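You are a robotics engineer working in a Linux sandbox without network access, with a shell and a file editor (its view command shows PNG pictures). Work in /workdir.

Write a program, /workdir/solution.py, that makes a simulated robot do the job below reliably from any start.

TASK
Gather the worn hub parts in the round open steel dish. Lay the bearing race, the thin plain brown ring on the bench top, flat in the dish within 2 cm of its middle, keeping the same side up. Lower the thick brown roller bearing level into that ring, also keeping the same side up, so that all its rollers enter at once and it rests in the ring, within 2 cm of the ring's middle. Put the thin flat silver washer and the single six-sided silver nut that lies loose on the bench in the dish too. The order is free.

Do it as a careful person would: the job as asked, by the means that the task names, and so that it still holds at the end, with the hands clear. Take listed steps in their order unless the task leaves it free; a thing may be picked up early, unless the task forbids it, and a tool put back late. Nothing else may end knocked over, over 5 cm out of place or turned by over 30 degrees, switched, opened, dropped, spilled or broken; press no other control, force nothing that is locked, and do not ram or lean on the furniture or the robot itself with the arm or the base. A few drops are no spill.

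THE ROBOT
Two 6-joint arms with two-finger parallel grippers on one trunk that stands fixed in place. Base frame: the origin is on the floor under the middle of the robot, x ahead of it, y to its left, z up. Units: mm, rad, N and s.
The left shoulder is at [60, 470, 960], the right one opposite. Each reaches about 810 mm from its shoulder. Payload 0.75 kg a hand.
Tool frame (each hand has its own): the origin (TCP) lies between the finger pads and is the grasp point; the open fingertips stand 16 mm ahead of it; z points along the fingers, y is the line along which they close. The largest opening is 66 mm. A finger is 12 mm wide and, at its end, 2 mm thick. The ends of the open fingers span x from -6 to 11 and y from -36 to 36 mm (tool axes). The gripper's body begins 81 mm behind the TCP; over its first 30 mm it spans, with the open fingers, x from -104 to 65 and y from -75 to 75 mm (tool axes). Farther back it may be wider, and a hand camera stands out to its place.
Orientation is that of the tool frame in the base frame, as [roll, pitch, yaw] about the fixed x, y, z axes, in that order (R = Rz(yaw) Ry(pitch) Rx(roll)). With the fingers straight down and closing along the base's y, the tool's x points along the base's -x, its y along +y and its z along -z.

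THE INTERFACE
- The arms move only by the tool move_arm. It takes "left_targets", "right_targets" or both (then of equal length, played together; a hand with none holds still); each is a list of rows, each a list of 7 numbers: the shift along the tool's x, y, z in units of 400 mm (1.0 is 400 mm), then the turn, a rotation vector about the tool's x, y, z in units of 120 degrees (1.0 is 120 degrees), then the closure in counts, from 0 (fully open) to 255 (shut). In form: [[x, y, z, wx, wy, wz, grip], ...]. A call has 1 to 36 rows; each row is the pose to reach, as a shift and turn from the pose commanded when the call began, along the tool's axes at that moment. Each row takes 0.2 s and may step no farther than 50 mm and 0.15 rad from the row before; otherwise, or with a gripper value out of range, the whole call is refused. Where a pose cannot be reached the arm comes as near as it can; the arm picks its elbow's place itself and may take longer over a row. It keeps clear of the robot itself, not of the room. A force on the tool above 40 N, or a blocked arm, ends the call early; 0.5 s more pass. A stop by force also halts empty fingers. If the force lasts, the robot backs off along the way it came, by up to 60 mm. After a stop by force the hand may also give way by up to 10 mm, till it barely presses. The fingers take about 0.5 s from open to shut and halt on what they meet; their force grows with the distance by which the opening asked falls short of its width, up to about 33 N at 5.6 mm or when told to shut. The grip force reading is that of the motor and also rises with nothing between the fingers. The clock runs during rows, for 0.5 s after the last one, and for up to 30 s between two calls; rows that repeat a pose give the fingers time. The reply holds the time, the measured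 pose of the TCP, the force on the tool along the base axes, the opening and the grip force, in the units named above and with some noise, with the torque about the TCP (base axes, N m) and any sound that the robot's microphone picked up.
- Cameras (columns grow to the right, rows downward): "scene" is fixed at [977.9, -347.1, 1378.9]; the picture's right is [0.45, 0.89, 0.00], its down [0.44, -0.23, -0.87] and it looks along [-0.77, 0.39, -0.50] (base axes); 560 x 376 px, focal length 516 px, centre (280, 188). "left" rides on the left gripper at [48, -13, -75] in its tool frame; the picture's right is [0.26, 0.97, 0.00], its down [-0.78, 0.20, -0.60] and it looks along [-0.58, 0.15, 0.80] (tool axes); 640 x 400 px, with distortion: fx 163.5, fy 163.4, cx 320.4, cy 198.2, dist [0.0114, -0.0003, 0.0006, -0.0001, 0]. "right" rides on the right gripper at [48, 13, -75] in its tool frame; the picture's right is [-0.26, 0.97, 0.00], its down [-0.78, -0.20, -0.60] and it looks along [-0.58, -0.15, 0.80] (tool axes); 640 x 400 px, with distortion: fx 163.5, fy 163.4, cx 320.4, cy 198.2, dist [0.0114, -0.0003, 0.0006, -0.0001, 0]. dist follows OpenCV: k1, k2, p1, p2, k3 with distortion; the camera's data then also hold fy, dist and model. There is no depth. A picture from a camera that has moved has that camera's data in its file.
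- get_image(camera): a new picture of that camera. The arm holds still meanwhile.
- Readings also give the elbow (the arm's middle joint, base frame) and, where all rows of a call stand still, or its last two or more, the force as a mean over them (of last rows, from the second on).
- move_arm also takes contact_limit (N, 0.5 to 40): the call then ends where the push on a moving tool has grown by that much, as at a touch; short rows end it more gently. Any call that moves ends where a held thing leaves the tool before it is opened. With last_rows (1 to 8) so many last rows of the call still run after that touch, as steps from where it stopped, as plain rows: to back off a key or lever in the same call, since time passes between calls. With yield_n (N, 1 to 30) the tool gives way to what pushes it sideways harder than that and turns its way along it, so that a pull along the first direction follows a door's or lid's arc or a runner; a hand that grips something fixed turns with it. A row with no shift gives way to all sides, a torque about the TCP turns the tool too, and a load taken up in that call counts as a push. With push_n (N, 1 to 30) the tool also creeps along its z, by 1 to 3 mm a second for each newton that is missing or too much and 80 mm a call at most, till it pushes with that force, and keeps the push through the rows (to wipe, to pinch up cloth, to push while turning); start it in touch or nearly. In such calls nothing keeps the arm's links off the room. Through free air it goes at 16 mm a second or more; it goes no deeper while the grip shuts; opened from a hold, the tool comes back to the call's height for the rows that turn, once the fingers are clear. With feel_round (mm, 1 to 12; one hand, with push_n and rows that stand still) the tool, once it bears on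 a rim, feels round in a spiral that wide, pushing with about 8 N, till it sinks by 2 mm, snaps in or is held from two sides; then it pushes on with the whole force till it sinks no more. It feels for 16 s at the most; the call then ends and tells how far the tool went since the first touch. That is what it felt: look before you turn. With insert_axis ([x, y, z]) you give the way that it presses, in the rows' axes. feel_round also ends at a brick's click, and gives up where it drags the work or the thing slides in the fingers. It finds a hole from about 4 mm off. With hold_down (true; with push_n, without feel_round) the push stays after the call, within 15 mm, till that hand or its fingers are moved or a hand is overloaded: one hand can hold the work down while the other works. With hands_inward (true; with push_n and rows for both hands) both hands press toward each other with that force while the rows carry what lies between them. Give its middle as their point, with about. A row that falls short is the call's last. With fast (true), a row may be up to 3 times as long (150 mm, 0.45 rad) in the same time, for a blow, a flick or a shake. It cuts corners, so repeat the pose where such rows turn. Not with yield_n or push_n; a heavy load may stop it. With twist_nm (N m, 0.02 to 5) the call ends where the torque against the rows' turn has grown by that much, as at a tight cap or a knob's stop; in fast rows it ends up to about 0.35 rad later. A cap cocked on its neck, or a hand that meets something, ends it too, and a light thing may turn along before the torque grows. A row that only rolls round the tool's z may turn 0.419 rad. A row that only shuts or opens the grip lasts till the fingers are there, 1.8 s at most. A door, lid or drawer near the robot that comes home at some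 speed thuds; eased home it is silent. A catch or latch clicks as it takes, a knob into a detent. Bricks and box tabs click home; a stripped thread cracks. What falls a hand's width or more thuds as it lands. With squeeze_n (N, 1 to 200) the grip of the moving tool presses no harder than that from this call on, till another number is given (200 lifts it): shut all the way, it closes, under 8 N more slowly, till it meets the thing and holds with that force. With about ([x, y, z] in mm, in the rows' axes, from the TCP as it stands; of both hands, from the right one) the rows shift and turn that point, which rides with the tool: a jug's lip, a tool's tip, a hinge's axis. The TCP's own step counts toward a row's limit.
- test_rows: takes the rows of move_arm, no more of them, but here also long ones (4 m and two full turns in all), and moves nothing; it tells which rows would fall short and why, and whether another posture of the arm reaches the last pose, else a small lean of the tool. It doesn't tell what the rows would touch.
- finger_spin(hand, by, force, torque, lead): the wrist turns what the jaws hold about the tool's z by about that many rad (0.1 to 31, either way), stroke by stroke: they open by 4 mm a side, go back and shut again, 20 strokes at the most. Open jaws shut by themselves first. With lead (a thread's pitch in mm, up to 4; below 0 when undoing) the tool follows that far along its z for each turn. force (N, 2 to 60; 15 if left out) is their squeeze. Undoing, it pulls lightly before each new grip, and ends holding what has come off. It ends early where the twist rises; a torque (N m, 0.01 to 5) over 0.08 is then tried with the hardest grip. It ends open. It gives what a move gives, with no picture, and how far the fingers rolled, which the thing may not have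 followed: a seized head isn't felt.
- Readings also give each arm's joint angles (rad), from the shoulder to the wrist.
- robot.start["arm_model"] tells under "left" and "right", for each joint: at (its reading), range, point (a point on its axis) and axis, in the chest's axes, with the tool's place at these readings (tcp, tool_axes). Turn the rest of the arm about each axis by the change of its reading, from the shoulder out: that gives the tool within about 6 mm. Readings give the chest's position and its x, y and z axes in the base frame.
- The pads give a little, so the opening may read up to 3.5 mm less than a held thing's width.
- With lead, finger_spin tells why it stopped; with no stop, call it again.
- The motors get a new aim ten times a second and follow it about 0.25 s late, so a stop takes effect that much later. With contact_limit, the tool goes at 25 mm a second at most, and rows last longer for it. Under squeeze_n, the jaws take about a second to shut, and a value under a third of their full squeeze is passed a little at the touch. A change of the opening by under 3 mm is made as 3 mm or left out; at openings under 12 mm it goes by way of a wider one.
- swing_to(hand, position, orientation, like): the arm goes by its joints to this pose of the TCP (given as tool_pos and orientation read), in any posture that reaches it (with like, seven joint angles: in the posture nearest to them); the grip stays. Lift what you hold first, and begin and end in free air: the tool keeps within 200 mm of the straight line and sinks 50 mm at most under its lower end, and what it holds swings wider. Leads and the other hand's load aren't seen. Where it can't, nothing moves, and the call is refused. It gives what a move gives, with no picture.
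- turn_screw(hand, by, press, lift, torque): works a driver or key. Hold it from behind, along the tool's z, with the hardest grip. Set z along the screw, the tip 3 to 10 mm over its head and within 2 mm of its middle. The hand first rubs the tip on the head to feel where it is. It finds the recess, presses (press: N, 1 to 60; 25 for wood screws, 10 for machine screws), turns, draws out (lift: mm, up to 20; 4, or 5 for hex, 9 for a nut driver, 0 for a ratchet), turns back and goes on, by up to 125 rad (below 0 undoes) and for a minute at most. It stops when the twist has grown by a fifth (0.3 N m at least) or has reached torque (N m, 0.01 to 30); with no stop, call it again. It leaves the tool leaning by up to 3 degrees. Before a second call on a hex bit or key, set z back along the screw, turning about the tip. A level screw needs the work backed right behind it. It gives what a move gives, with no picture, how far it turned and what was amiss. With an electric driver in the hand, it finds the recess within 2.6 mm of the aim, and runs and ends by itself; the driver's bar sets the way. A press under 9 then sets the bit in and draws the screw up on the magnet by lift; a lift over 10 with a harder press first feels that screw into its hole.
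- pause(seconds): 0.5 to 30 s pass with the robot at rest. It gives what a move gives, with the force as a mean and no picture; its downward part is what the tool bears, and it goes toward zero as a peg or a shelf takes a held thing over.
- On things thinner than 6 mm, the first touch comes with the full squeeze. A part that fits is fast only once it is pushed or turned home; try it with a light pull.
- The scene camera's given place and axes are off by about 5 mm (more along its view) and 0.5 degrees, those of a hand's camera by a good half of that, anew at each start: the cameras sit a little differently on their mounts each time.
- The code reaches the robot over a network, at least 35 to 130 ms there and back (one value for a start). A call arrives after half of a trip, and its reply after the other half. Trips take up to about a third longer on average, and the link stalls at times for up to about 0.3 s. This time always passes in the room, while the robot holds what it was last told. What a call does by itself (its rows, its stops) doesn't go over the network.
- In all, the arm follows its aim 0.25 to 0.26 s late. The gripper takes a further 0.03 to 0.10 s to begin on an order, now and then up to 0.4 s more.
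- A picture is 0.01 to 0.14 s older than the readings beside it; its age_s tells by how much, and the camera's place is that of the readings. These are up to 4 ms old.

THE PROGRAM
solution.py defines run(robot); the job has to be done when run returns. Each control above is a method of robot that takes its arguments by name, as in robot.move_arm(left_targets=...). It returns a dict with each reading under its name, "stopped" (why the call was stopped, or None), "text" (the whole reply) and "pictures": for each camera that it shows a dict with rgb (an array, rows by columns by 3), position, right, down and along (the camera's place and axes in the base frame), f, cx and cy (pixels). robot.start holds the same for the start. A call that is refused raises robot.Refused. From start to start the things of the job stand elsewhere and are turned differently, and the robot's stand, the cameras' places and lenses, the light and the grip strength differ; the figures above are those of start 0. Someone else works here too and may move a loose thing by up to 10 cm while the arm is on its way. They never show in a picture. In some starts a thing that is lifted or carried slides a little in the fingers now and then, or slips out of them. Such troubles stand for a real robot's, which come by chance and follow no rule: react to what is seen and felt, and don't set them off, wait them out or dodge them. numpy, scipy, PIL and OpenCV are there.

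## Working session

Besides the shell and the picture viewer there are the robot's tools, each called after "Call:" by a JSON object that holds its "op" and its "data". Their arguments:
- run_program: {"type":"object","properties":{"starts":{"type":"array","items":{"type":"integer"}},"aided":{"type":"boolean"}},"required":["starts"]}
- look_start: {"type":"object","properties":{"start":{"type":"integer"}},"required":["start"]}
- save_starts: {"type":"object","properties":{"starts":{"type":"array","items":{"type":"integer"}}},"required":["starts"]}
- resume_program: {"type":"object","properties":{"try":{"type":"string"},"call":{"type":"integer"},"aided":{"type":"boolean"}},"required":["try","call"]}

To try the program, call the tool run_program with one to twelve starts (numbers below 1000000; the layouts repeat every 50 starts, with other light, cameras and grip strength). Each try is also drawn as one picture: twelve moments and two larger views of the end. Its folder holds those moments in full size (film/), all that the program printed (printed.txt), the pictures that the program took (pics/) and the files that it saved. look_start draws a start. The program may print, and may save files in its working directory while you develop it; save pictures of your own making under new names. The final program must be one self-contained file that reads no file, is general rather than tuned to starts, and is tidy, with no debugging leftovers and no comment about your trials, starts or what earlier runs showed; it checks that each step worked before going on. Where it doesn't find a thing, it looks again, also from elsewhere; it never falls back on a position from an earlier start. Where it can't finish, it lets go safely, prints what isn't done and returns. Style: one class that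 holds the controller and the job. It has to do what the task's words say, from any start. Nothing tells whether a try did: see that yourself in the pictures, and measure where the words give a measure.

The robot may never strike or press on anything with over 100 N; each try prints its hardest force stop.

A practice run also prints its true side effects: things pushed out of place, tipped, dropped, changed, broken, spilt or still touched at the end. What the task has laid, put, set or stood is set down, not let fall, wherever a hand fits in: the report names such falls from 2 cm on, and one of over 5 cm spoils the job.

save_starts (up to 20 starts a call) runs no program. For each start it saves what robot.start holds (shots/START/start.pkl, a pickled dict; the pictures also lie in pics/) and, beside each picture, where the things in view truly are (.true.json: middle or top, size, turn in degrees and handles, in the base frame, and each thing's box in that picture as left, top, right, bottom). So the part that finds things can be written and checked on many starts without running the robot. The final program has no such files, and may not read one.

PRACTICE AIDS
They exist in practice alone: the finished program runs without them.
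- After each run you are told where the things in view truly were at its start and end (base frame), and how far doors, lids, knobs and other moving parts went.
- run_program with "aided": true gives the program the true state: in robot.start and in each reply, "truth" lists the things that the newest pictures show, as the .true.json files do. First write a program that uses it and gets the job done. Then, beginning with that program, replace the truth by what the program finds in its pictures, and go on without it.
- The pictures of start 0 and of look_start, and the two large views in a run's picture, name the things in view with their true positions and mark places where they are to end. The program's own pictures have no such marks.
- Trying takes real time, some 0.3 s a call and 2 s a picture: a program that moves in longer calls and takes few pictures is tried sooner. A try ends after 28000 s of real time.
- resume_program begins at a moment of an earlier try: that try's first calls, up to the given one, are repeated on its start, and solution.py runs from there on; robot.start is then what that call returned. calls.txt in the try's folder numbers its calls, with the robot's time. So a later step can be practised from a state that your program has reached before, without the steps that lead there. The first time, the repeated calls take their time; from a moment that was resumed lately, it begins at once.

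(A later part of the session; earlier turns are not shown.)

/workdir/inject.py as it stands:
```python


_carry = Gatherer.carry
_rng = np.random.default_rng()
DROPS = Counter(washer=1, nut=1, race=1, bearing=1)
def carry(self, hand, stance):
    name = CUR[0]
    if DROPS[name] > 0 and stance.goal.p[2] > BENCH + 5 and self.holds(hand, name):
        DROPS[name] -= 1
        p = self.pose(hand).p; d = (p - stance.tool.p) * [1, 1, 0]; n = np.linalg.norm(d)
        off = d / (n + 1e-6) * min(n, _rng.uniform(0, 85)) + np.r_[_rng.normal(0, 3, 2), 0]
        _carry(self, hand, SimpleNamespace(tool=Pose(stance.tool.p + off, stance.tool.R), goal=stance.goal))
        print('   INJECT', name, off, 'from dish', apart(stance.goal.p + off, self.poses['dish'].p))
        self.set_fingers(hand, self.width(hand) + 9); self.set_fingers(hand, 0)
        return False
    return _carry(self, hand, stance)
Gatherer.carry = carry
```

```bash
cd /workdir && ls && wc -l core.py devlog.py inject.py solution.py && sed -n 1,330p core.py
```

```text
core.py
devlog.py
exp1.py
exp2.py
exp3.py
exp4.py
exp_washer.py
inject.py
pics
runs
shots
solution.py
start0
tools
view
  1195 core.py
    65 devlog.py
    17 inject.py
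  1260 solution.py
  2537 total
"""Gather the bearing race, the roller bearing, the washer and the nut in the steel dish."""
from collections import Counter, namedtuple
from types import SimpleNamespace

import cv2
import numpy as np
from scipy.ndimage import map_coordinates
from scipy.optimize import minimize
from scipy.spatial.transform import Rotation

HANDS = ("right", "left")
SIDE = {"right": -1, "left": 1}
UP = np.array([0.0, 0.0, 1.0])
BENCH = 900.0
MAP_CORNER, MAP_SHAPE = np.array([200.0, -600.0]), (520, 1200)

# Arm: the joints that move, and by how much each trails its aim (rad) when it turns up or down.
JOINTS = [0, 1, 3, 4, 5, 6]
LAGS = np.array([[-2.5, 8.0, -1.0, -3.0, -3.0, -3.0], [2.5, 24.0, 13.0, 3.5, 5.0, 2.0]]) / 1000
LAGS_PER_MM_OF_REACH = np.array([[0, 0, 0, 0, 0, 0], [0, 4.2e-5, 0, 0, 0, 0]])
OPEN = 66.0

# Outline of a finger as (x, distance out from its pad, z) in the tool frame.
TIP_HEEL, TIP_LENGTH = np.array([8.0, 0.0, 15.5]), 9.5
FINGER_EDGES = (((15.5, 17.4, -20.0), (8.7, 4.4, 12.0), 14),
                ((5.6, 0.0, 15.5), (0.4, 0.0, 15.5), 8),
                ((-3.1, 0.4, 11.0), (-17.6, 4.4, -30.0), 14))
FINGER_HULL = np.array([[8, 0, 15.5], [-1.5, 0, 15.5], [8, 3, 15.5], [-1.5, 3, 15.5],
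                        [20, 25, -41], [25, 26, -58], [25, 26, -66], [24, 5, -60],
                        [-22, 7, -63], [-22, 25, -63]], float)

# Each thing's size and its round edges as (radius, height, +1 if more silvery outside, slant of
# the face beside it). For the parts also the grip: the openings before and after it, the widths
# that show a hold, the heights of fingertips and contact, and where the middle lies sideways.
THINGS = {
    "dish": SimpleNamespace(
        radius=75.5, height=42.0, hollow=(58.5, 72.0),
        edges=((63.2, 13.5, -1, -1.2), (74.8, 41.8, -1, 0))),
    "race": SimpleNamespace(
        radius=32.7, height=14.0, hollow=(26.9, 31.0),
        edges=((32.0, 13.6, 0.5, 0), (26.9, 0.3, -1, -1.2), (32.6, 0.0, 1, 1.57)),
        opening=24.0, release=13.0, held=(1.0, 13.0), tips=4.0, contact=10.0, sides=(-30.0, 30.0)),
    "bearing": SimpleNamespace(
        radius=28.5, height=17.0, hollow=(0, 0),
        edges=((15.4, 16.4, 1, 0), (22.6, 16.9, -1, 0), (28.4, 14.9, 0, 0)),
        opening=OPEN, release=OPEN, held=(48.0, 60.0), tips=9.5, contact=14.5, sides=(0.0,)),
    "washer": SimpleNamespace(
        radius=13.1, height=2.0, hollow=(0, 0), edges=((13.1, 2.0, -1, 0), (8.6, 2.0, 1, 0)),
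        opening=40.0, release=31.0, held=(19.0, 29.0), tips=0.0, contact=1.3, sides=(0.0,)),
    "nut": SimpleNamespace(
        radius=11.0, height=11.0, hollow=(0, 0), edges=((5.5, 11.0, 1, 0), (9.7, 10.7, -1, 0)),
        opening=38.0, release=27.0, held=(7.0, 24.0), tips=2.5, contact=7.0, sides=(0.0,)),
}
ORDER, SMALL = ("washer", "nut", "race", "bearing"), ("washer", "nut")
FLOOR, FLOOR_RADIUS, SEAT, CARRY = BENCH + 14, 63.0, 3.5, BENCH + 56
WORK_MIDDLE, WORK_REACH = np.array([450.0, -70.0]), np.array([225.0, 450.0])
LEANS = np.radians([6, 13, 20, 27, 33, 39, 45, 50, 55])
SKEWS = np.radians([0, -20, 20, -40, 40, -65, 65, -90, 90])
LEVEL = np.eye(3)
FAINT, CLEAR, SURE = 0.33, 0.52, 0.66
TOO_TIGHT = 60.0

Pose = namedtuple("Pose", "p R")


def turn(vector):
    return Rotation.from_rotvec(vector).as_matrix()


def turn_of(matrix):
    return Rotation.from_matrix(matrix).as_rotvec()


def cross_matrices(vectors):
    return np.cross(np.eye(3), vectors[:, None, :])


def leaning(heading, lean):
    """Tool axes with the fingers leaning from straight down toward a heading, closing level."""
    ahead = np.array([np.cos(heading), np.sin(heading), 0.0])
    z = ahead * np.sin(lean) - UP * np.cos(lean)
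    y = np.cross(UP, ahead)
    return np.column_stack([np.cross(y, z), y, z])


def on_finger(points, side, width):
    return (np.asarray(points, float) + [0, width / 2, 0]) * [1, side, 1]


def plane_grid(corner, shape, step, z):
    x, y = np.meshgrid(*(c + step * np.arange(n) for c, n in zip(corner, shape)), indexing="ij")
    return np.dstack([x, y, np.full_like(x, z)]).astype(np.float32)


def pixels(view, local):
    """Pixel of each point given in the camera's own axes."""
    depth = np.maximum(local[..., 2], 1e-3)
    x, y = np.clip(local[..., 0] / depth, -9, 9), np.clip(local[..., 1] / depth, -9, 9)
    k1, k2, p1, p2, k3 = view.dist
    r2 = np.minimum(x * x + y * y, 8)
    gain = 1 + r2 * (k1 + r2 * (k2 + r2 * k3))
    u = x * gain + 2 * p1 * x * y + p2 * (r2 + 2 * x * x)
    v = y * gain + p1 * (r2 + 2 * y * y) + 2 * p2 * x * y
    return np.stack([u * view.fx + view.cx, v * view.fy + view.cy], -1)


def project(view, points):
    return pixels(view, (points - view.p.astype(points.dtype)) @ view.R.astype(points.dtype))


def fineness(uv):
    """Picture pixels per grid step along the coarser direction."""
    a, b = np.gradient(uv, axis=0), np.gradient(uv, axis=1)
    area = np.abs(a[..., 0] * b[..., 1] - a[..., 1] * b[..., 0])
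    return area / (np.sqrt((a * a + b * b).sum(2)) + 1e-6)


def masked_blur(image, weight, sigma):
    return (cv2.GaussianBlur(image * weight, (0, 0), sigma)
            / (cv2.GaussianBlur(weight, (0, 0), sigma) + 1e-4))


def flatten(view):
    """Store the view's picture of the bench grain as seen from above, 1 mm a pixel."""
    uv = project(view, plane_grid(MAP_CORNER, MAP_SHAPE, 1.0, BENCH))
    fine = fineness(uv)
    valid = (cv2.remap(view.mask, uv, None, cv2.INTER_NEAREST) > 0) & (fine > 0.2)
    weight = valid.astype(np.float32)
    grey = np.log(view.rgb.mean(2, dtype=np.float32) + 12)
    if valid.any() and np.median(fine[valid]) > 1:
        grey = cv2.GaussianBlur(grey, (0, 0), 0.8)
    top = cv2.remap(grey, uv, None, cv2.INTER_CUBIC)
    grain = (masked_blur(top, weight, 0.9) - masked_blur(top, weight, 4)) * weight
    view.grain = grain / np.sqrt(cv2.GaussianBlur(grain ** 2, (0, 0), 4) + 0.015 ** 2)
    view.valid = valid.astype(np.uint8)
    view.detail = (np.minimum(fine, 1) * weight)[::8, ::8]
    view.flat_pose = view.p.copy(), view.R.copy()


def clutter_map(views):
    """A map of the bench that marks the red and blue trays, whose sockets pass for small parts."""
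    grid, marks = plane_grid(MAP_CORNER, MAP_SHAPE, 1.0, BENCH), np.zeros(MAP_SHAPE, np.uint8)
    for view in views:
        red, green, blue = cv2.split(cv2.remap(view.rgb, project(view, grid), None, cv2.INTER_LINEAR))
        marks |= view.valid & (np.maximum(red, blue) > 2.0 * green + 20)
    marks = cv2.morphologyEx(marks, cv2.MORPH_CLOSE, np.ones((45, 45), np.uint8))
    return cv2.dilate(cv2.erode(marks, np.ones((9, 9), np.uint8)), np.ones((25, 25), np.uint8))


def peak_offset(around):
    """Sub-pixel offset of the summit in a 3 x 3 block, or None where it is no clear summit."""
    n = around.astype(float)
    mixed = (n[2, 2] + n[0, 0] - n[0, 2] - n[2, 0]) / 4
    bend = -np.array([[n[2, 1] + n[0, 1] - 2 * n[1, 1], mixed],
                      [mixed, n[1, 2] + n[1, 0] - 2 * n[1, 1]]])
    if np.linalg.det(bend) < 1e-7:
        return None
    offset = np.linalg.solve(bend, [(n[2, 1] - n[0, 1]) / 2, (n[1, 2] - n[1, 0]) / 2])
    return offset if np.abs(offset).max() <= 1 else None


def link_views(view, other, coarse):
    """Sight lines of two views that meet at the same spots of the bench, or None."""
    half, reach, step, least, slack = (16, 36, 16, 0.3, 3.0) if coarse else (11, 4, 11, 0.45, 1.2)
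    box = np.ones((2 * half + 1, 2 * half + 1), np.uint8)
    usable = cv2.erode(view.valid, box, borderValue=0)
    usable &= other.valid if coarse else cv2.erode(other.valid, box, borderValue=0)
    padded, span, pairs = np.pad(other.grain, reach), half + 2 * reach + 1, []
    for i, j in np.argwhere(usable[::step, ::step]) * step:
        patch = view.grain[i - half:i + half + 1, j - half:j + half + 1]
        score = cv2.matchTemplate(padded[i - half:i + span, j - half:j + span], patch,
                                  cv2.TM_CCOEFF_NORMED)
        _, best, _, (c, r) = cv2.minMaxLoc(score)
        if best > least and 0 < min(r, c) and max(r, c) < 2 * reach:
            offset = peak_offset(score[r - 1:r + 2, c - 1:c + 2])
            if offset is not None:
                pairs.append([i, j, i + r - reach + offset[0], j + c - reach + offset[1]])
    if len(pairs) < 10:
        return None
    pairs = np.array(pairs)
    _, agree = cv2.findHomography(pairs[:, :2], pairs[:, 2:], cv2.RANSAC, slack, maxIters=3000)
    if agree is None or agree.sum() < 10:
        return None
    ends = []
    for v, cells in zip((view, other), np.hsplit(pairs[agree[:, 0] > 0], 2)):
        spots = np.column_stack([MAP_CORNER + cells, np.full(len(cells), BENCH)])
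        rays = (spots - v.flat_pose[0]) @ v.flat_pose[1]
        ends.append((v, rays / np.linalg.norm(rays, axis=1, keepdims=True)))
    return sorted(ends, key=lambda end: (end[0].p[2] - BENCH) / end[0].fx)


def link_terms(link):
    """Misses of a link's sight lines, their weights and their slopes by both views' poses."""
    (a, rays_a), (b, rays_b) = link
    down = rays_a @ a.R.T
    length = (BENCH - a.p[2]) / down[:, 2]
    toward = a.p + down * length[:, None] - b.p
    distance = np.linalg.norm(toward, axis=1)
    toward /= distance[:, None]
    seen = rays_b @ b.R.T
    along_bench = np.eye(3) - down[:, :, None] / down[:, 2, None, None] * UP
    across = (np.eye(3) - toward[:, :, None] * toward[:, None, :]) / distance[:, None, None]
    swing = -length[:, None, None] * along_bench @ cross_matrices(down)
    slopes = ((a, across @ np.concatenate([along_bench, swing], 2)),
              (b, np.concatenate([-across, cross_matrices(seen)], 2)))
    miss = toward - seen
    noise = np.maximum(0.35 / b.fx, 0.25 / distance) ** 2
    excess = (miss ** 2).sum(1) / noise
    return miss, 1 / noise / (1 + excess / max(1.0, 3 * np.median(excess))), slopes


def adjust(views, links, rounds=6):
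    """Shift and turn the views so that all links agree, as near to their readings as may be."""
    slot = {id(v): slice(6 * k, 6 * k + 6) for k, v in enumerate(views)}
    same_camera = np.array([[a.camera == b.camera for b in views] for a in views])
    shared = np.concatenate([v.shared_doubt for v in views])
    own = np.concatenate([v.own_doubt for v in views])
    trust = np.linalg.inv(np.kron(same_camera, np.eye(6)) * np.outer(shared, shared)
                          + np.diag(own ** 2))
    for _ in range(rounds):
        off = np.concatenate([np.r_[v.p - v.guess[0], turn_of(v.R @ v.guess[1].T)] for v in views])
        normal, pull = trust.copy(), trust @ off
        for link in links:
            miss, weight, slopes = link_terms(link)
            slopes = [(slot[id(v)], slope) for v, slope in slopes if id(v) in slot]
            for row, slope in slopes:
                weighted = (slope * weight[:, None, None]).reshape(-1, 6).T
                pull[row] += weighted @ miss.ravel()
                for column, other in slopes:
                    normal[row, column] += weighted @ other.reshape(-1, 6)
        for v, step in zip(views, -np.linalg.solve(normal, pull).reshape(-1, 6)):
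            v.p, v.R = v.p + step[:3], turn(step[3:]) @ v.R


def fit_mount(views, place, axes):
    """Where the camera sits in the tool frame, from the open fingers' outline in its pictures."""
    grey = np.mean([np.sqrt(v.rgb.mean(2)) for v in views], 0)
    grey = cv2.GaussianBlur(grey, (0, 0), 0.7)
    points, onward, sides = [], [], []
    for side in (-1, 1):
        for first, last, count in FINGER_EDGES:
            edge = on_finger(np.linspace(first, last, count), side, views[0].width)
            points.append(edge)
            onward.append(edge + 0.01 * (edge[-1] - edge[0]))
            sides += [side] * count
    points, onward = np.vstack(points), np.vstack(onward)

    def contrast(shifts, gap):
        at = place + np.atleast_2d(shifts)[:, None]
        uv = pixels(views[0], (points - at) @ axes)
        along = pixels(views[0], (onward - at) @ axes) - uv
        out = along[..., ::-1] * [-1, 1] * np.array(sides)[:, None]
        out *= gap / np.linalg.norm(out, axis=-1, keepdims=True)
        outside, inside = (map_coordinates(grey, (uv + o).T[::-1], order=1) for o in (out, -out))
        return np.clip(outside - inside, -1, 4).mean(0)

    steps = np.arange(-10, 10.1, 1.0)
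    shifts = np.stack(np.meshgrid(steps, steps, steps), -1).reshape(-1, 3)
    shift = shifts[contrast(shifts, 2.0).argmax()]
    simplex = shift + np.vstack([np.zeros(3), 0.7 * np.eye(3)])
    return place + minimize(lambda s: -contrast(s, 0.8)[0], shift, method="Nelder-Mead",
                            options={"initial_simplex": simplex, "xatol": 0.03}).x


def edge_field(rgb):
    """For each pixel: the direction of its edge (as a doubled angle) and the way to more silver."""
    red, green, blue = cv2.split(np.log(rgb.astype(np.float32) + 12))
    tones = np.dstack([(red + green + blue) / 3, 1.5 * (blue - red), 0.9 * (red + blue - 2 * green)])
    tones = cv2.GaussianBlur(tones, (0, 0), 0.6)
    slope = (cv2.Sobel(tones, -1, 1, 0) + 1j * cv2.Sobel(tones, -1, 0, 1)) / 8
    energy = (np.abs(slope) ** 2).sum(2)
    scale = (energy + cv2.GaussianBlur(energy, (0, 0), 2)) / 2 + 0.008 ** 2
    fields = (slope ** 2).sum(2) / scale, slope[..., :2].sum(2) / np.sqrt(scale)
    return np.dstack(fields).astype(np.complex64).view(np.float32)


def edge_score(thing, views, feet, tilt, count):
    """How well the thing's round edges fit with its foot at each place, and how much is in sight."""
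    radii, heights, signs, slants = np.array(thing.edges, np.float32).T[..., None]
    around = np.linspace(0, 2 * np.pi, count, endpoint=False)
    outline, faces = (np.dstack([r * np.cos(around), r * np.sin(around), z + 0 * around]) @ tilt.T
                      for r, z in ((radii, heights), (np.sin(slants), np.cos(slants))))
    evidence, seen = np.zeros((2, len(feet)))
    on_wood = 0.4 * (feet[:, 2, None, None] < BENCH + 5).astype(np.float32)
    for view in views:
        local = ((feet - view.p) @ view.R).astype(np.float32)
        inside = np.flatnonzero(np.abs(pixels(view, local) / [view.cx, view.cy] - 1).max(1) < 1.3)
        for first in range(0, len(inside), 2000):
            some = inside[first:first + 2000]
            points = local[some, None, None] + (outline @ view.R).astype(np.float32)
            uv = pixels(view, points).reshape(len(some), -1, 2)
            spots = uv.view(np.complex64).reshape(points.shape[:3])
            outward = 1j * (np.roll(spots, -1, 2) - np.roll(spots, 1, 2))
            length = np.abs(outward) + 1e-6
            field = cv2.remap(view.field, uv, None, cv2.INTER_LINEAR).view(np.complex64)
            lines, silver = np.moveaxis(field, 2, 0).reshape(2, *spots.shape)
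            weight = np.minimum(length * count / (4 * np.pi * radii), 1)
            weight *= cv2.remap(view.mask, uv, None, cv2.INTER_NEAREST).reshape(spots.shape) > 0
            weight *= np.einsum("neki,eki->nek", points, (faces @ view.R).astype(np.float32)) < 0
            undo = np.conj(outward) / length
            bent = undo ** 2
            bent -= (bent * weight).sum((1, 2), keepdims=True) / (weight.sum((1, 2), keepdims=True) + 1e-6)
            agree = (lines * bent + on_wood[some] * signs * silver * undo).real
            evidence[some] += (agree * weight).mean((1, 2))
            seen[some] += (np.abs(bent) ** 2 * weight).mean((1, 2))
    return evidence / (seen + 0.2) / (1 + 0.7 * on_wood[:, 0, 0]), seen


def best_pose(thing, views, options):
    """The best seen of the options, each a tilt with its feet and their penalties, and its score."""
    best = -9.0, None
    for tilt, feet, penalty in options:
        scores = edge_score(thing, views, feet, tilt, 16 if thing.radius < 20 else 24)[0] - penalty
        if len(feet) and scores.max() > best[0]:
            best = scores.max(), Pose(feet[scores.argmax()], tilt)
    return best


def refine(thing, views, pose, loose):
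    """Shift a pose sideways, and where loose also raise and tilt it, to its best score."""
    def varied(step):
        step = np.r_[step, 0, 0, 0][:5]
        R = turn(np.r_[step[3:], 0] / thing.radius) @ pose.R
        return Pose(pose.p + step[:3] + (pose.R - R)[:, 2] * thing.height, R)

    def cost(step):
        p, R = varied(step)
        return 0.001 * step @ step - edge_score(thing, views, p[None], R, 48)[0][0]

    simplex = np.eye(6, 5, -1) if loose else np.eye(3, 2, -1)
```

```bash
cd /workdir && sed -n 330,760p core.py
```

```text
    simplex = np.eye(6, 5, -1) if loose else np.eye(3, 2, -1)
    result = minimize(cost, simplex[0], method="Nelder-Mead",
                      options={"initial_simplex": simplex, "xatol": 0.05, "fatol": 1e-3})
    return -result.fun, varied(result.x)


def slope_of(pose):
    return np.degrees(np.arccos(np.clip(pose.R[2, 2], -1, 1)))


def apart(a, b):
    return np.linalg.norm((a - b)[..., :2], axis=-1)


def circle(count):
    angles = np.linspace(0, 2 * np.pi, count, endpoint=False)
    return np.column_stack([np.cos(angles), np.sin(angles), 0 * angles])


def outline(view, thing, pose, heights, margin):
    """A picture-sized mask of what the thing covers between these heights."""
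    rims = np.vstack([circle(24) * (thing.radius + margin) + UP * z for z in heights])
    corners = project(view, pose.p + rims @ pose.R.T).round().astype(np.int32)
    return cv2.fillConvexPoly(np.zeros_like(view.mask), cv2.convexHull(corners), 255)


def hand_points(hand, inner, outer):
    """Points on the fingers, sweeping between two openings, and on the rail and the camera."""
    back = np.arange(0, 78, 3.0)
    points = [np.column_stack([x, side * y, 15.5 - back])
              for x in (8 + 0.21 * back, np.maximum(-1.5 - 0.35 * back, -23))
              for y in (inner / 2 + 0.1 * back, outer / 2 + np.minimum(3 + 0.4 * back, 26))
              for side in (-1, 1)]
    body = [(x, y, -81) for x in (24, -24) for y in range(-75, 76, 5)]
    body += [(x, -SIDE[hand] * y, z) for x, z in ((42, -80), (49, -75), (56, -69), (61, -75), (65, -82))
             for y in range(1, 27, 5)]
    return np.vstack(points + [body])


def clearance(points, poses):
    """Least distance from a set of points, or from each of many sets, to the things at these poses."""
    least = np.full(points.shape[:-2], 99.0)
    for name, (p, R) in poses.items():
        thing, local = THINGS[name], (points - p) @ R
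        r, z = np.hypot(local[..., 0], local[..., 1]), local[..., 2]
        hollow = np.interp(z, (0, thing.height), thing.hollow)
        beside = np.maximum(np.maximum(r - thing.radius, hollow - r), 0)
        least = np.minimum(least, np.hypot(beside, np.maximum(z - thing.height, 0)).min(-1))
    return least


def propped(thing, feet, poses):
    """Tilts at which a thing could rest on the others, each with the places where it could."""
    for name in set(poses) - {"dish"}:
        below, off = THINGS[name], apart(feet, poses[name].p)
        on_top = feet[(below.hollow[0] / 2 <= off) & (off < below.radius)]
        yield LEVEL, on_top * [1, 1, 0] + UP * (poses[name].p[2] + below.height)
    slopes = np.radians((15, 30) if thing.radius < 20 else (7, 14, 21, 29, 38))
    feet = feet[clearance(feet[:, None], poses) < thing.radius + 4]
    for slope in slopes:
        for hinge in circle(int(6 + 18 * slope)):
            tilt, raised = turn(hinge * slope), feet + UP * thing.radius * np.sin(slope)
            underside = circle(16) * thing.radius @ tilt.T
            yield tilt, raised[clearance(raised[:, None] + underside[underside[:, 2] > 0], poses) < 3]


def places_in_dish(name, middle, others):
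    """Free places for a part and their costs: the race near the middle, small parts out of its way."""
    size = THINGS[name].radius
    if name == "race":
        rings = [(radius, 0, (radius / 7) ** 2) for radius in (1, 5, 8, 10)]
    else:
        rings = [(FLOOR_RADIUS - 4 - size - inset, lift, 0.3 * inset + 0.8 * lift)
                 for inset in (0, 3, 6) for lift in (0, 6, 12)]
    places = np.vstack([middle + radius * circle(24) + UP * lift for radius, lift, _ in rings])
    gaps = np.full(len(places), 10.0)
    for other, p in others.items():
        gaps = np.minimum(gaps, apart(places, p) - THINGS[other].radius - size)
    costs = np.repeat([cost for _, _, cost in rings], 24) + ((10 - gaps) / 3.5) ** 2
    if name in SMALL and "race" not in others:
        costs += [2 * places_in_dish("race", middle, {**others, name: p})[1].min(initial=12)
                  for p in places]
    return places[gaps > 0], costs[gaps > 0]


def grip_on(thing, lean, side):
    """The tool's pose in the frame of a rightly gripped part, whose origin is its foot."""
    rise, tip = thing.contact - thing.tips, TIP_LENGTH
    back = -rise * np.tan(lean + 0.21)
    front = min(rise / np.tan(lean),
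                tip * np.cos(lean) - (rise - tip * np.sin(lean)) * np.tan(lean - 0.34))
    ahead = (back + front) / 2 if thing.tips else np.interp(lean, (0.1, 0.35), (1.5, -1.0))
    R = leaning(0, lean)
    return Pose(np.array([-ahead, -side, thing.tips]) - R @ TIP_HEEL, R)


def holding(part, heading, grip):
    """The tool's pose that has a part at its pose, seen from a heading."""
    R = part.R @ turn(UP * heading)
    return Pose(part.p + R @ grip.p, R @ grip.R)


def strain(arm, p, R):
    """How awkward a true tool pose is for the arm; infinite where it is out of safe reach."""
    fingers = (R @ arm.twist.T)[:, 2]
    wrist = p - arm.shift - arm.hand_length * fingers - arm.shoulder
    span, out = np.linalg.norm(wrist), np.hypot(*wrist[:2])
    if not 190 < span < 600:
        return np.inf
    pitch = np.arctan2(wrist[2], out) - np.arccos(span / 606)
    bend = np.arccos(fingers @ np.r_[wrist[:2] / out * np.cos(pitch), np.sin(pitch)])
    excess = np.array([(span - 565) / 14, (270 - span) / 30, (0.7 - bend) / 0.15])
    return (np.maximum(excess, 0) ** 2).sum() if bend > 0.3 else np.inf


def forward(arm, angles):
    """Tool place, tool axes and Jacobian at these joint angles."""
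    R, t, axes, pivots = np.eye(3), np.zeros(3), [], []
    for axis, pivot, step in zip(arm.axes, arm.pivots, turn(arm.axes * (angles - arm.zero)[:, None])):
        axes.append(R @ axis)
        pivots.append(R @ pivot + t)
        t, R = t + R @ (pivot - step @ pivot), R @ step
    p = R @ arm.tcp + t
    return p, R @ arm.tool_axes, np.vstack([np.cross(axes, p - np.array(pivots)).T, np.array(axes).T])


def inverse(arm, p, R, angles, limits=(-9, 9)):
    """Joint angles near the given ones that bring the tool to this pose, or nearest to it."""
    scale = np.array([1, 1, 1, 200, 200, 200.0])
    for _ in range(40):
        now, axes, jacobian = forward(arm, angles)
        jacobian = jacobian * scale[:, None]
        miss = np.r_[p - now, turn_of(R @ axes.T)] * scale
        step = np.linalg.solve(jacobian.T @ jacobian + 25 * np.eye(6), jacobian.T @ miss)
        angles = np.clip(angles + step / max(1, np.abs(step).max() / 0.2), *limits)
        if np.abs(step).max() < 2e-5:
            break
    return angles


def true_pose(arm, angles):
    """The tool's pose at these joint readings, set right by what the hand's camera has shown."""
    p, R, _ = forward(arm, angles + arm.bias)
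    return Pose(p + arm.shift, R @ arm.twist)


def fit_bias(arm):
    """The errors of the joint readings that best explain where the camera has found the tool."""
    scale = np.array([1, 1, 1, 400, 400, 400.0])
    doubt = np.repeat([0.04, 2.0, 0.01, 4.0], [6, 3, 3, 3])
    normal, pull = np.diag(doubt ** -2), np.zeros(15)
    for angles, seen in arm.fixes[-24:]:
        p, R, jacobian = forward(arm, angles + arm.bias)
        miss = (np.r_[seen.p - p, turn_of(seen.R @ R.T)] + jacobian @ arm.bias) * scale
        slopes = np.hstack([jacobian, np.kron(np.eye(2), R), np.eye(6, 3)]) * scale[:, None]
        normal += slopes.T @ slopes
        pull += slopes.T @ miss
    return np.linalg.solve(normal, pull)[:6]


def short_steps(arm, first, last):
    """Joint aims from after the first to the last, near enough together for one row each."""
    (p0, R0, _), (p1, R1, _) = forward(arm, first), forward(arm, last)
    if np.linalg.norm(p1 - p0) < 46 and np.linalg.norm(turn_of(R0.T @ R1)) < 0.14:
        return [last]
    middle = (first + last) / 2
    return short_steps(arm, first, middle) + short_steps(arm, middle, last)


def lags_at(arm, p):
    return arm.lags + LAGS_PER_MM_OF_REACH * np.linalg.norm((p - arm.shoulder)[:2])


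class Gatherer:
    """The controller and the job."""

    def __init__(self, robot):
        self.robot = robot
        self.reply = robot.start
        self.keys = []
        self.clutter = None
        self.poses = {}
        self.set_down = set()
        self.free_places = []
        self.failed_stances = []
        self.active = None
        self.arms = {hand: self.describe_arm(hand) for hand in HANDS}

    # ---- moving ----

    def describe_arm(self, hand):
        start = self.robot.start
        model, chest = start["arm_model"][hand], np.array(start["chest position"])
        axes, pivots = np.array(model["axis"])[JOINTS], np.array(model["point"])[JOINTS] + chest
        limits = np.array(model["range"])[JOINTS].T.copy()
        limits[0, 2] = 0.4
        arm = SimpleNamespace(
            zero=np.array(model["at"])[JOINTS], limits=limits, pivots=pivots,
            axes=axes / np.linalg.norm(axes, axis=1, keepdims=True),
            tcp=np.array(model["tcp"]) + chest, tool_axes=turn(turn_of(np.array(model["tool_axes"]).T)),
            shoulder=pivots[1], hand_length=np.linalg.norm(model["tcp"] + chest - pivots[4]),
            lags=LAGS.copy(), closure=0,
            fixes=[], bias=np.zeros(6), shift=np.zeros(3), twist=np.eye(3))
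        p, R = self.reading(hand)
        arm.aim = arm.zero - lags_at(arm, p).mean(0)
        picture = start["pictures"][hand]
        camera_axes = np.column_stack([picture[k] for k in ("right", "down", "along")])
        arm.mount = R.T @ (picture["position"] - p), turn(turn_of(R.T @ camera_axes))
        return arm

    def reading(self, hand):
        return (np.array(self.reply[hand + "_tool_pos"], float),
                Rotation.from_euler("xyz", self.reply[hand + "_orientation"]).as_matrix())

    def pose(self, hand):
        return true_pose(self.arms[hand], self.angles(hand))

    def angles(self, hand):
        coarse = np.array(self.reply[hand + "_joint angles"])[JOINTS]
        return inverse(self.arms[hand], *self.reading(hand), coarse)

    def width(self, hand):
        return self.reply[hand + "_gripper_width"]

    def play(self, hand, aims, **options):
        """Run through these joint aims; False if the robot stopped on the way."""
        arm = self.arms[hand]
        aims = [aim for pair in zip([arm.aim] + aims, aims) for aim in short_steps(arm, *pair)]
        for first in range(0, len(aims), 36):
            chunk, rows = aims[first:first + 36], []
            p0, R0, _ = forward(arm, arm.aim)
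            for aim in chunk:
                p, R, _ = forward(arm, aim)
                row = [*(R0.T @ (p - p0) / 400), *(turn_of(R0.T @ R) / np.radians(120))]
                rows.append([float(value) for value in row] + [arm.closure])
            self.reply = self.robot.move_arm(**{hand + "_targets": rows}, **options)
            arm.aim = chunk[-1]
            if self.reply["stopped"]:
                arm.aim = self.angles(hand) - lags_at(arm, self.reading(hand)[0]).mean(0)
                return False
        return True

    def drive(self, hand, path, free=True, **options):
        """Move through these joint angles, aiming each joint past its friction."""
        arm, start = self.arms[hand], self.angles(hand)
        lag = goal = start - arm.aim
        anchor, way, aims = start, np.zeros(6), []
        for angles in path:
            lags = lags_at(arm, forward(arm, angles)[0])
            moving = np.abs(angles - anchor) > 0.001
            way = np.where(moving, np.sign(angles - anchor), way)
            anchor = np.where(moving, angles, anchor)
            goal = np.where(way > 0, np.minimum(start - arm.aim, lags[0]),
                            np.where(way < 0, np.maximum(start - arm.aim, lags[1]), goal))
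            if len(path) > 2:
                goal = np.where(way > 0, lags[0], np.where(way < 0, lags[1], goal))
            lag = lag + np.clip(goal - lag, -0.025, 0.025)
            aims.append(angles - lag)
        while np.abs(goal - lag).max() > 1e-6:
            lag = lag + np.clip(goal - lag, -0.025, 0.025)
            aims.append(angles - lag)
        done = self.play(hand, aims + aims[-1:], **options)
        if done and free:
            now = self.angles(hand)
            for side, moved in enumerate((way > 0, way < 0)):
                moved &= np.abs(now - start) > 0.004
                arm.lags[side] += 0.4 * moved * np.clip(now - arm.aim - lags[side], -0.015, 0.015)
            drift = arm.lags - np.clip(arm.lags, LAGS - 0.008, LAGS + 0.016)
            arm.lags, arm.aim = arm.lags - drift, arm.aim + drift.mean(0)
        return done

    def follow(self, hand, poses, step=20.0, **options):
        """Move through true poses on straight lines."""
        arm, (p0, R0), path = self.arms[hand], self.pose(hand), [self.angles(hand)]
        for p1, R1 in poses:
            swing = turn_of(R0.T @ R1)
            count = int(max(np.linalg.norm(p1 - p0) / step, np.linalg.norm(swing) / 0.09)) + 1
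            for share in np.arange(1, count + 1) / count:
                p, R = p0 + (p1 - p0) * share - arm.shift, R0 @ turn(swing * share) @ arm.twist.T
                path.append(inverse(arm, p, R, path[-1] + arm.bias, arm.limits) - arm.bias)
            p0, R0 = p1, R1
        return self.drive(hand, path[1:], **options)

    def nudge(self, hand, p, R, **options):
        """Correct a small miss, sparing the stiff shoulder at the cost of a slight turn."""
        (now, axes), angles = self.pose(hand), self.angles(hand)
        scale = np.array([1, 1, 1, 90, 90, 90.0])
        jacobian = forward(self.arms[hand], angles + self.arms[hand].bias)[2] * scale[:, None]
        miss = np.r_[p - now, turn_of(R @ axes.T)] * scale
        for damping in ([25, 1e9, 25, 25, 25, 25], [25, 4000, 25, 25, 25, 25]):
            step = np.linalg.solve(jacobian.T @ jacobian + np.diag(damping), jacobian.T @ miss)
            if np.linalg.norm(jacobian @ step - miss) < 1.8:
                break
        return self.drive(hand, [angles + step], **options)

    def settle(self, hand, p, R, across=1.0, upright=2.0, tries=5):
        """Move to a true pose in free air and correct until the readings agree."""
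        for attempt in range(tries + 1):
            now, axes = self.pose(hand)
            miss, askew = now - p, np.linalg.norm(turn_of(R.T @ axes))
            if np.linalg.norm(miss[:2]) < across and abs(miss[2]) < upright and askew < 0.025:
                return True
            if attempt == tries:
                return False
            if np.linalg.norm(miss) > 9 or askew > 0.05:
                self.follow(hand, [(p, R)], step=12.0)
            else:
                self.nudge(hand, p, R)

    def set_fingers(self, hand, width, **options):
        arm = self.arms[hand]
        arm.closure = int(round(255 * (1 - np.clip(width / OPEN, 0, 1))))
        self.play(hand, [arm.aim] * 3, **options)

    # ---- seeing ----

    def snap(self, camera):
        """Take a picture and give it as a view at the pose that the readings suggest."""
        picture = self.robot.get_image(camera=camera)["pictures"][camera]
        R = turn(turn_of(np.column_stack([picture[k] for k in ("right", "down", "along")])))
        view = SimpleNamespace(
            camera=camera, rgb=picture["rgb"], field=edge_field(picture["rgb"]),
            p=np.array(picture["position"], float), R=R,
            fx=picture["f"], fy=picture.get("fy", picture["f"]),
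            cx=picture["cx"] - 0.5, cy=picture["cy"] - 0.5,
            dist=[float(k) for k in picture.get("dist", [0] * 5)],
            mask=np.full(picture["rgb"].shape[:2], 255, np.uint8),
            shared_doubt=np.repeat([6.0, 0.01], 3), own_doubt=np.repeat([0.1, 1e-4], 3))
        if camera in HANDS:
            arm = self.arms[camera]
            place, axes = arm.mount
            view.width = self.width(camera)
            view.angles = inverse(arm, self.reading(camera)[0], R @ axes.T, self.angles(camera))
            tool = true_pose(arm, view.angles)
            view.p, view.R = tool.p + tool.R @ place, tool.R @ axes
            view.shared_doubt = np.repeat([0.0, 0.0] if arm.fixes else [6.0, 0.07], 3)
            view.own_doubt = np.repeat([0.7, 0.003] if arm.fixes else [1.5, 0.012], 3)
            self.mask_fingers(view, 4 if arm.fixes else 12)
        view.guess = view.p.copy(), view.R.copy()
        return view

    def mask_fingers(self, view, margin):
        place, axes = self.arms[view.camera].mount
        view.mask[:] = 255
        for side in (-1, 1):
            outline = pixels(view, (on_finger(FINGER_HULL, side, view.width) - place) @ axes)
            cv2.fillConvexPoly(view.mask, cv2.convexHull(outline.round().astype(np.int32)), 0)
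        view.mask[int(view.cy + view.fy * 0.7):] = 0
        view.mask = cv2.erode(view.mask, np.ones((2 * margin + 1, 2 * margin + 1), np.uint8))

    def register(self, view):
        """Fix the view's true pose by the bench grain that earlier views show too."""
        links = []
        for coarse in (True, False, False):
            flatten(view)
            overlap = [(np.minimum(view.detail, key.detail) ** 2).sum() for key in self.keys]
            nearest = [self.keys[k] for k in np.argsort(overlap)[::-1][:3 if coarse else 4]]
            links = [link for link in (link_views(view, key, coarse) for key in nearest) if link]
            if links:
                adjust([view], links)
        view.support = sum(len(link[0][1]) for link in links)
        if not links:
            view.p, view.R = view.guess
        return links

    def learn_pose(self, view):
        arm = self.arms[view.camera]
        place, axes = arm.mount
        seen = Pose(view.p - view.R @ axes.T @ place, view.R @ axes.T)
        arm.fixes.append((view.angles, seen))
        arm.bias = fit_bias(arm)
        p, R, _ = forward(arm, view.angles + arm.bias)
        arm.shift, arm.twist = seen.p - p, R.T @ seen.R

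    def look(self, hand):
        """A view from a hand; where the bench grain fixes it well, the arm learns from it."""
        view = self.snap(hand)
        self.register(view)
        if view.support < (60 if np.linalg.norm(view.p - view.guess[0]) < 3.5 else 300):
            view.p, view.R = view.guess
            return view
        self.learn_pose(view)
        if view.support > 300 and view.width > OPEN - 4 and len(self.keys) < 24:
            self.keys.append(view)
        return view

    def survey(self):
        """Picture the bench from above with both hands; gives the views."""
        views = [self.snap("scene")]
        for hand in HANDS:
            side = SIDE[hand]
            for x, z, lean in ((330, 1110, 3), (420, 1105, 12), (480, 1085, 26)):
                R = leaning(np.radians(-15 * side), np.radians(lean))
                self.follow(hand, [(np.array([x, 190.0 * side, z]), R)], step=28.0)
                views.append(self.snap(hand))
            self.park(hand)
        links, self.keys = [], views[:1]
        flatten(views[0])
        for hand in HANDS:
            arm, own = self.arms[hand], [v for v in views if v.camera == hand]
            place, axes = arm.mount
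            arm.mount = fit_mount(own, place, axes), axes
            for view in own:
                view.p = view.p + view.R @ axes.T @ (arm.mount[0] - place)
                view.guess = view.p.copy(), view.R.copy()
                self.mask_fingers(view, 4)
                links += self.register(view)
                self.keys.append(view)
        adjust(views, links)
        for view in views:
            flatten(view)
            if view.camera in HANDS:
                self.learn_pose(view)
        self.clutter = clutter_map(views[1:])
        return views

    def park(self, hand):
        p, R = self.pose(hand)
        home = np.array([330.0, 400.0 * SIDE[hand], 1100.0])
        self.follow(hand, [(home, leaning(np.radians(-15 * SIDE[hand]), 0.1))], step=28.0)

    def inside(self, name):
        return ({name, "dish"} <= set(self.poses) and name != "dish"
                and apart(self.poses[name].p, self.poses["dish"].p) < FLOOR_RADIUS)

    def in_race(self, name, p):
        return name == "bearing" and "race" in self.poses and apart(p, self.poses["race"].p) < 9

    def ground_of(self, name):
        return FLOOR if self.inside(name) else BENCH
```

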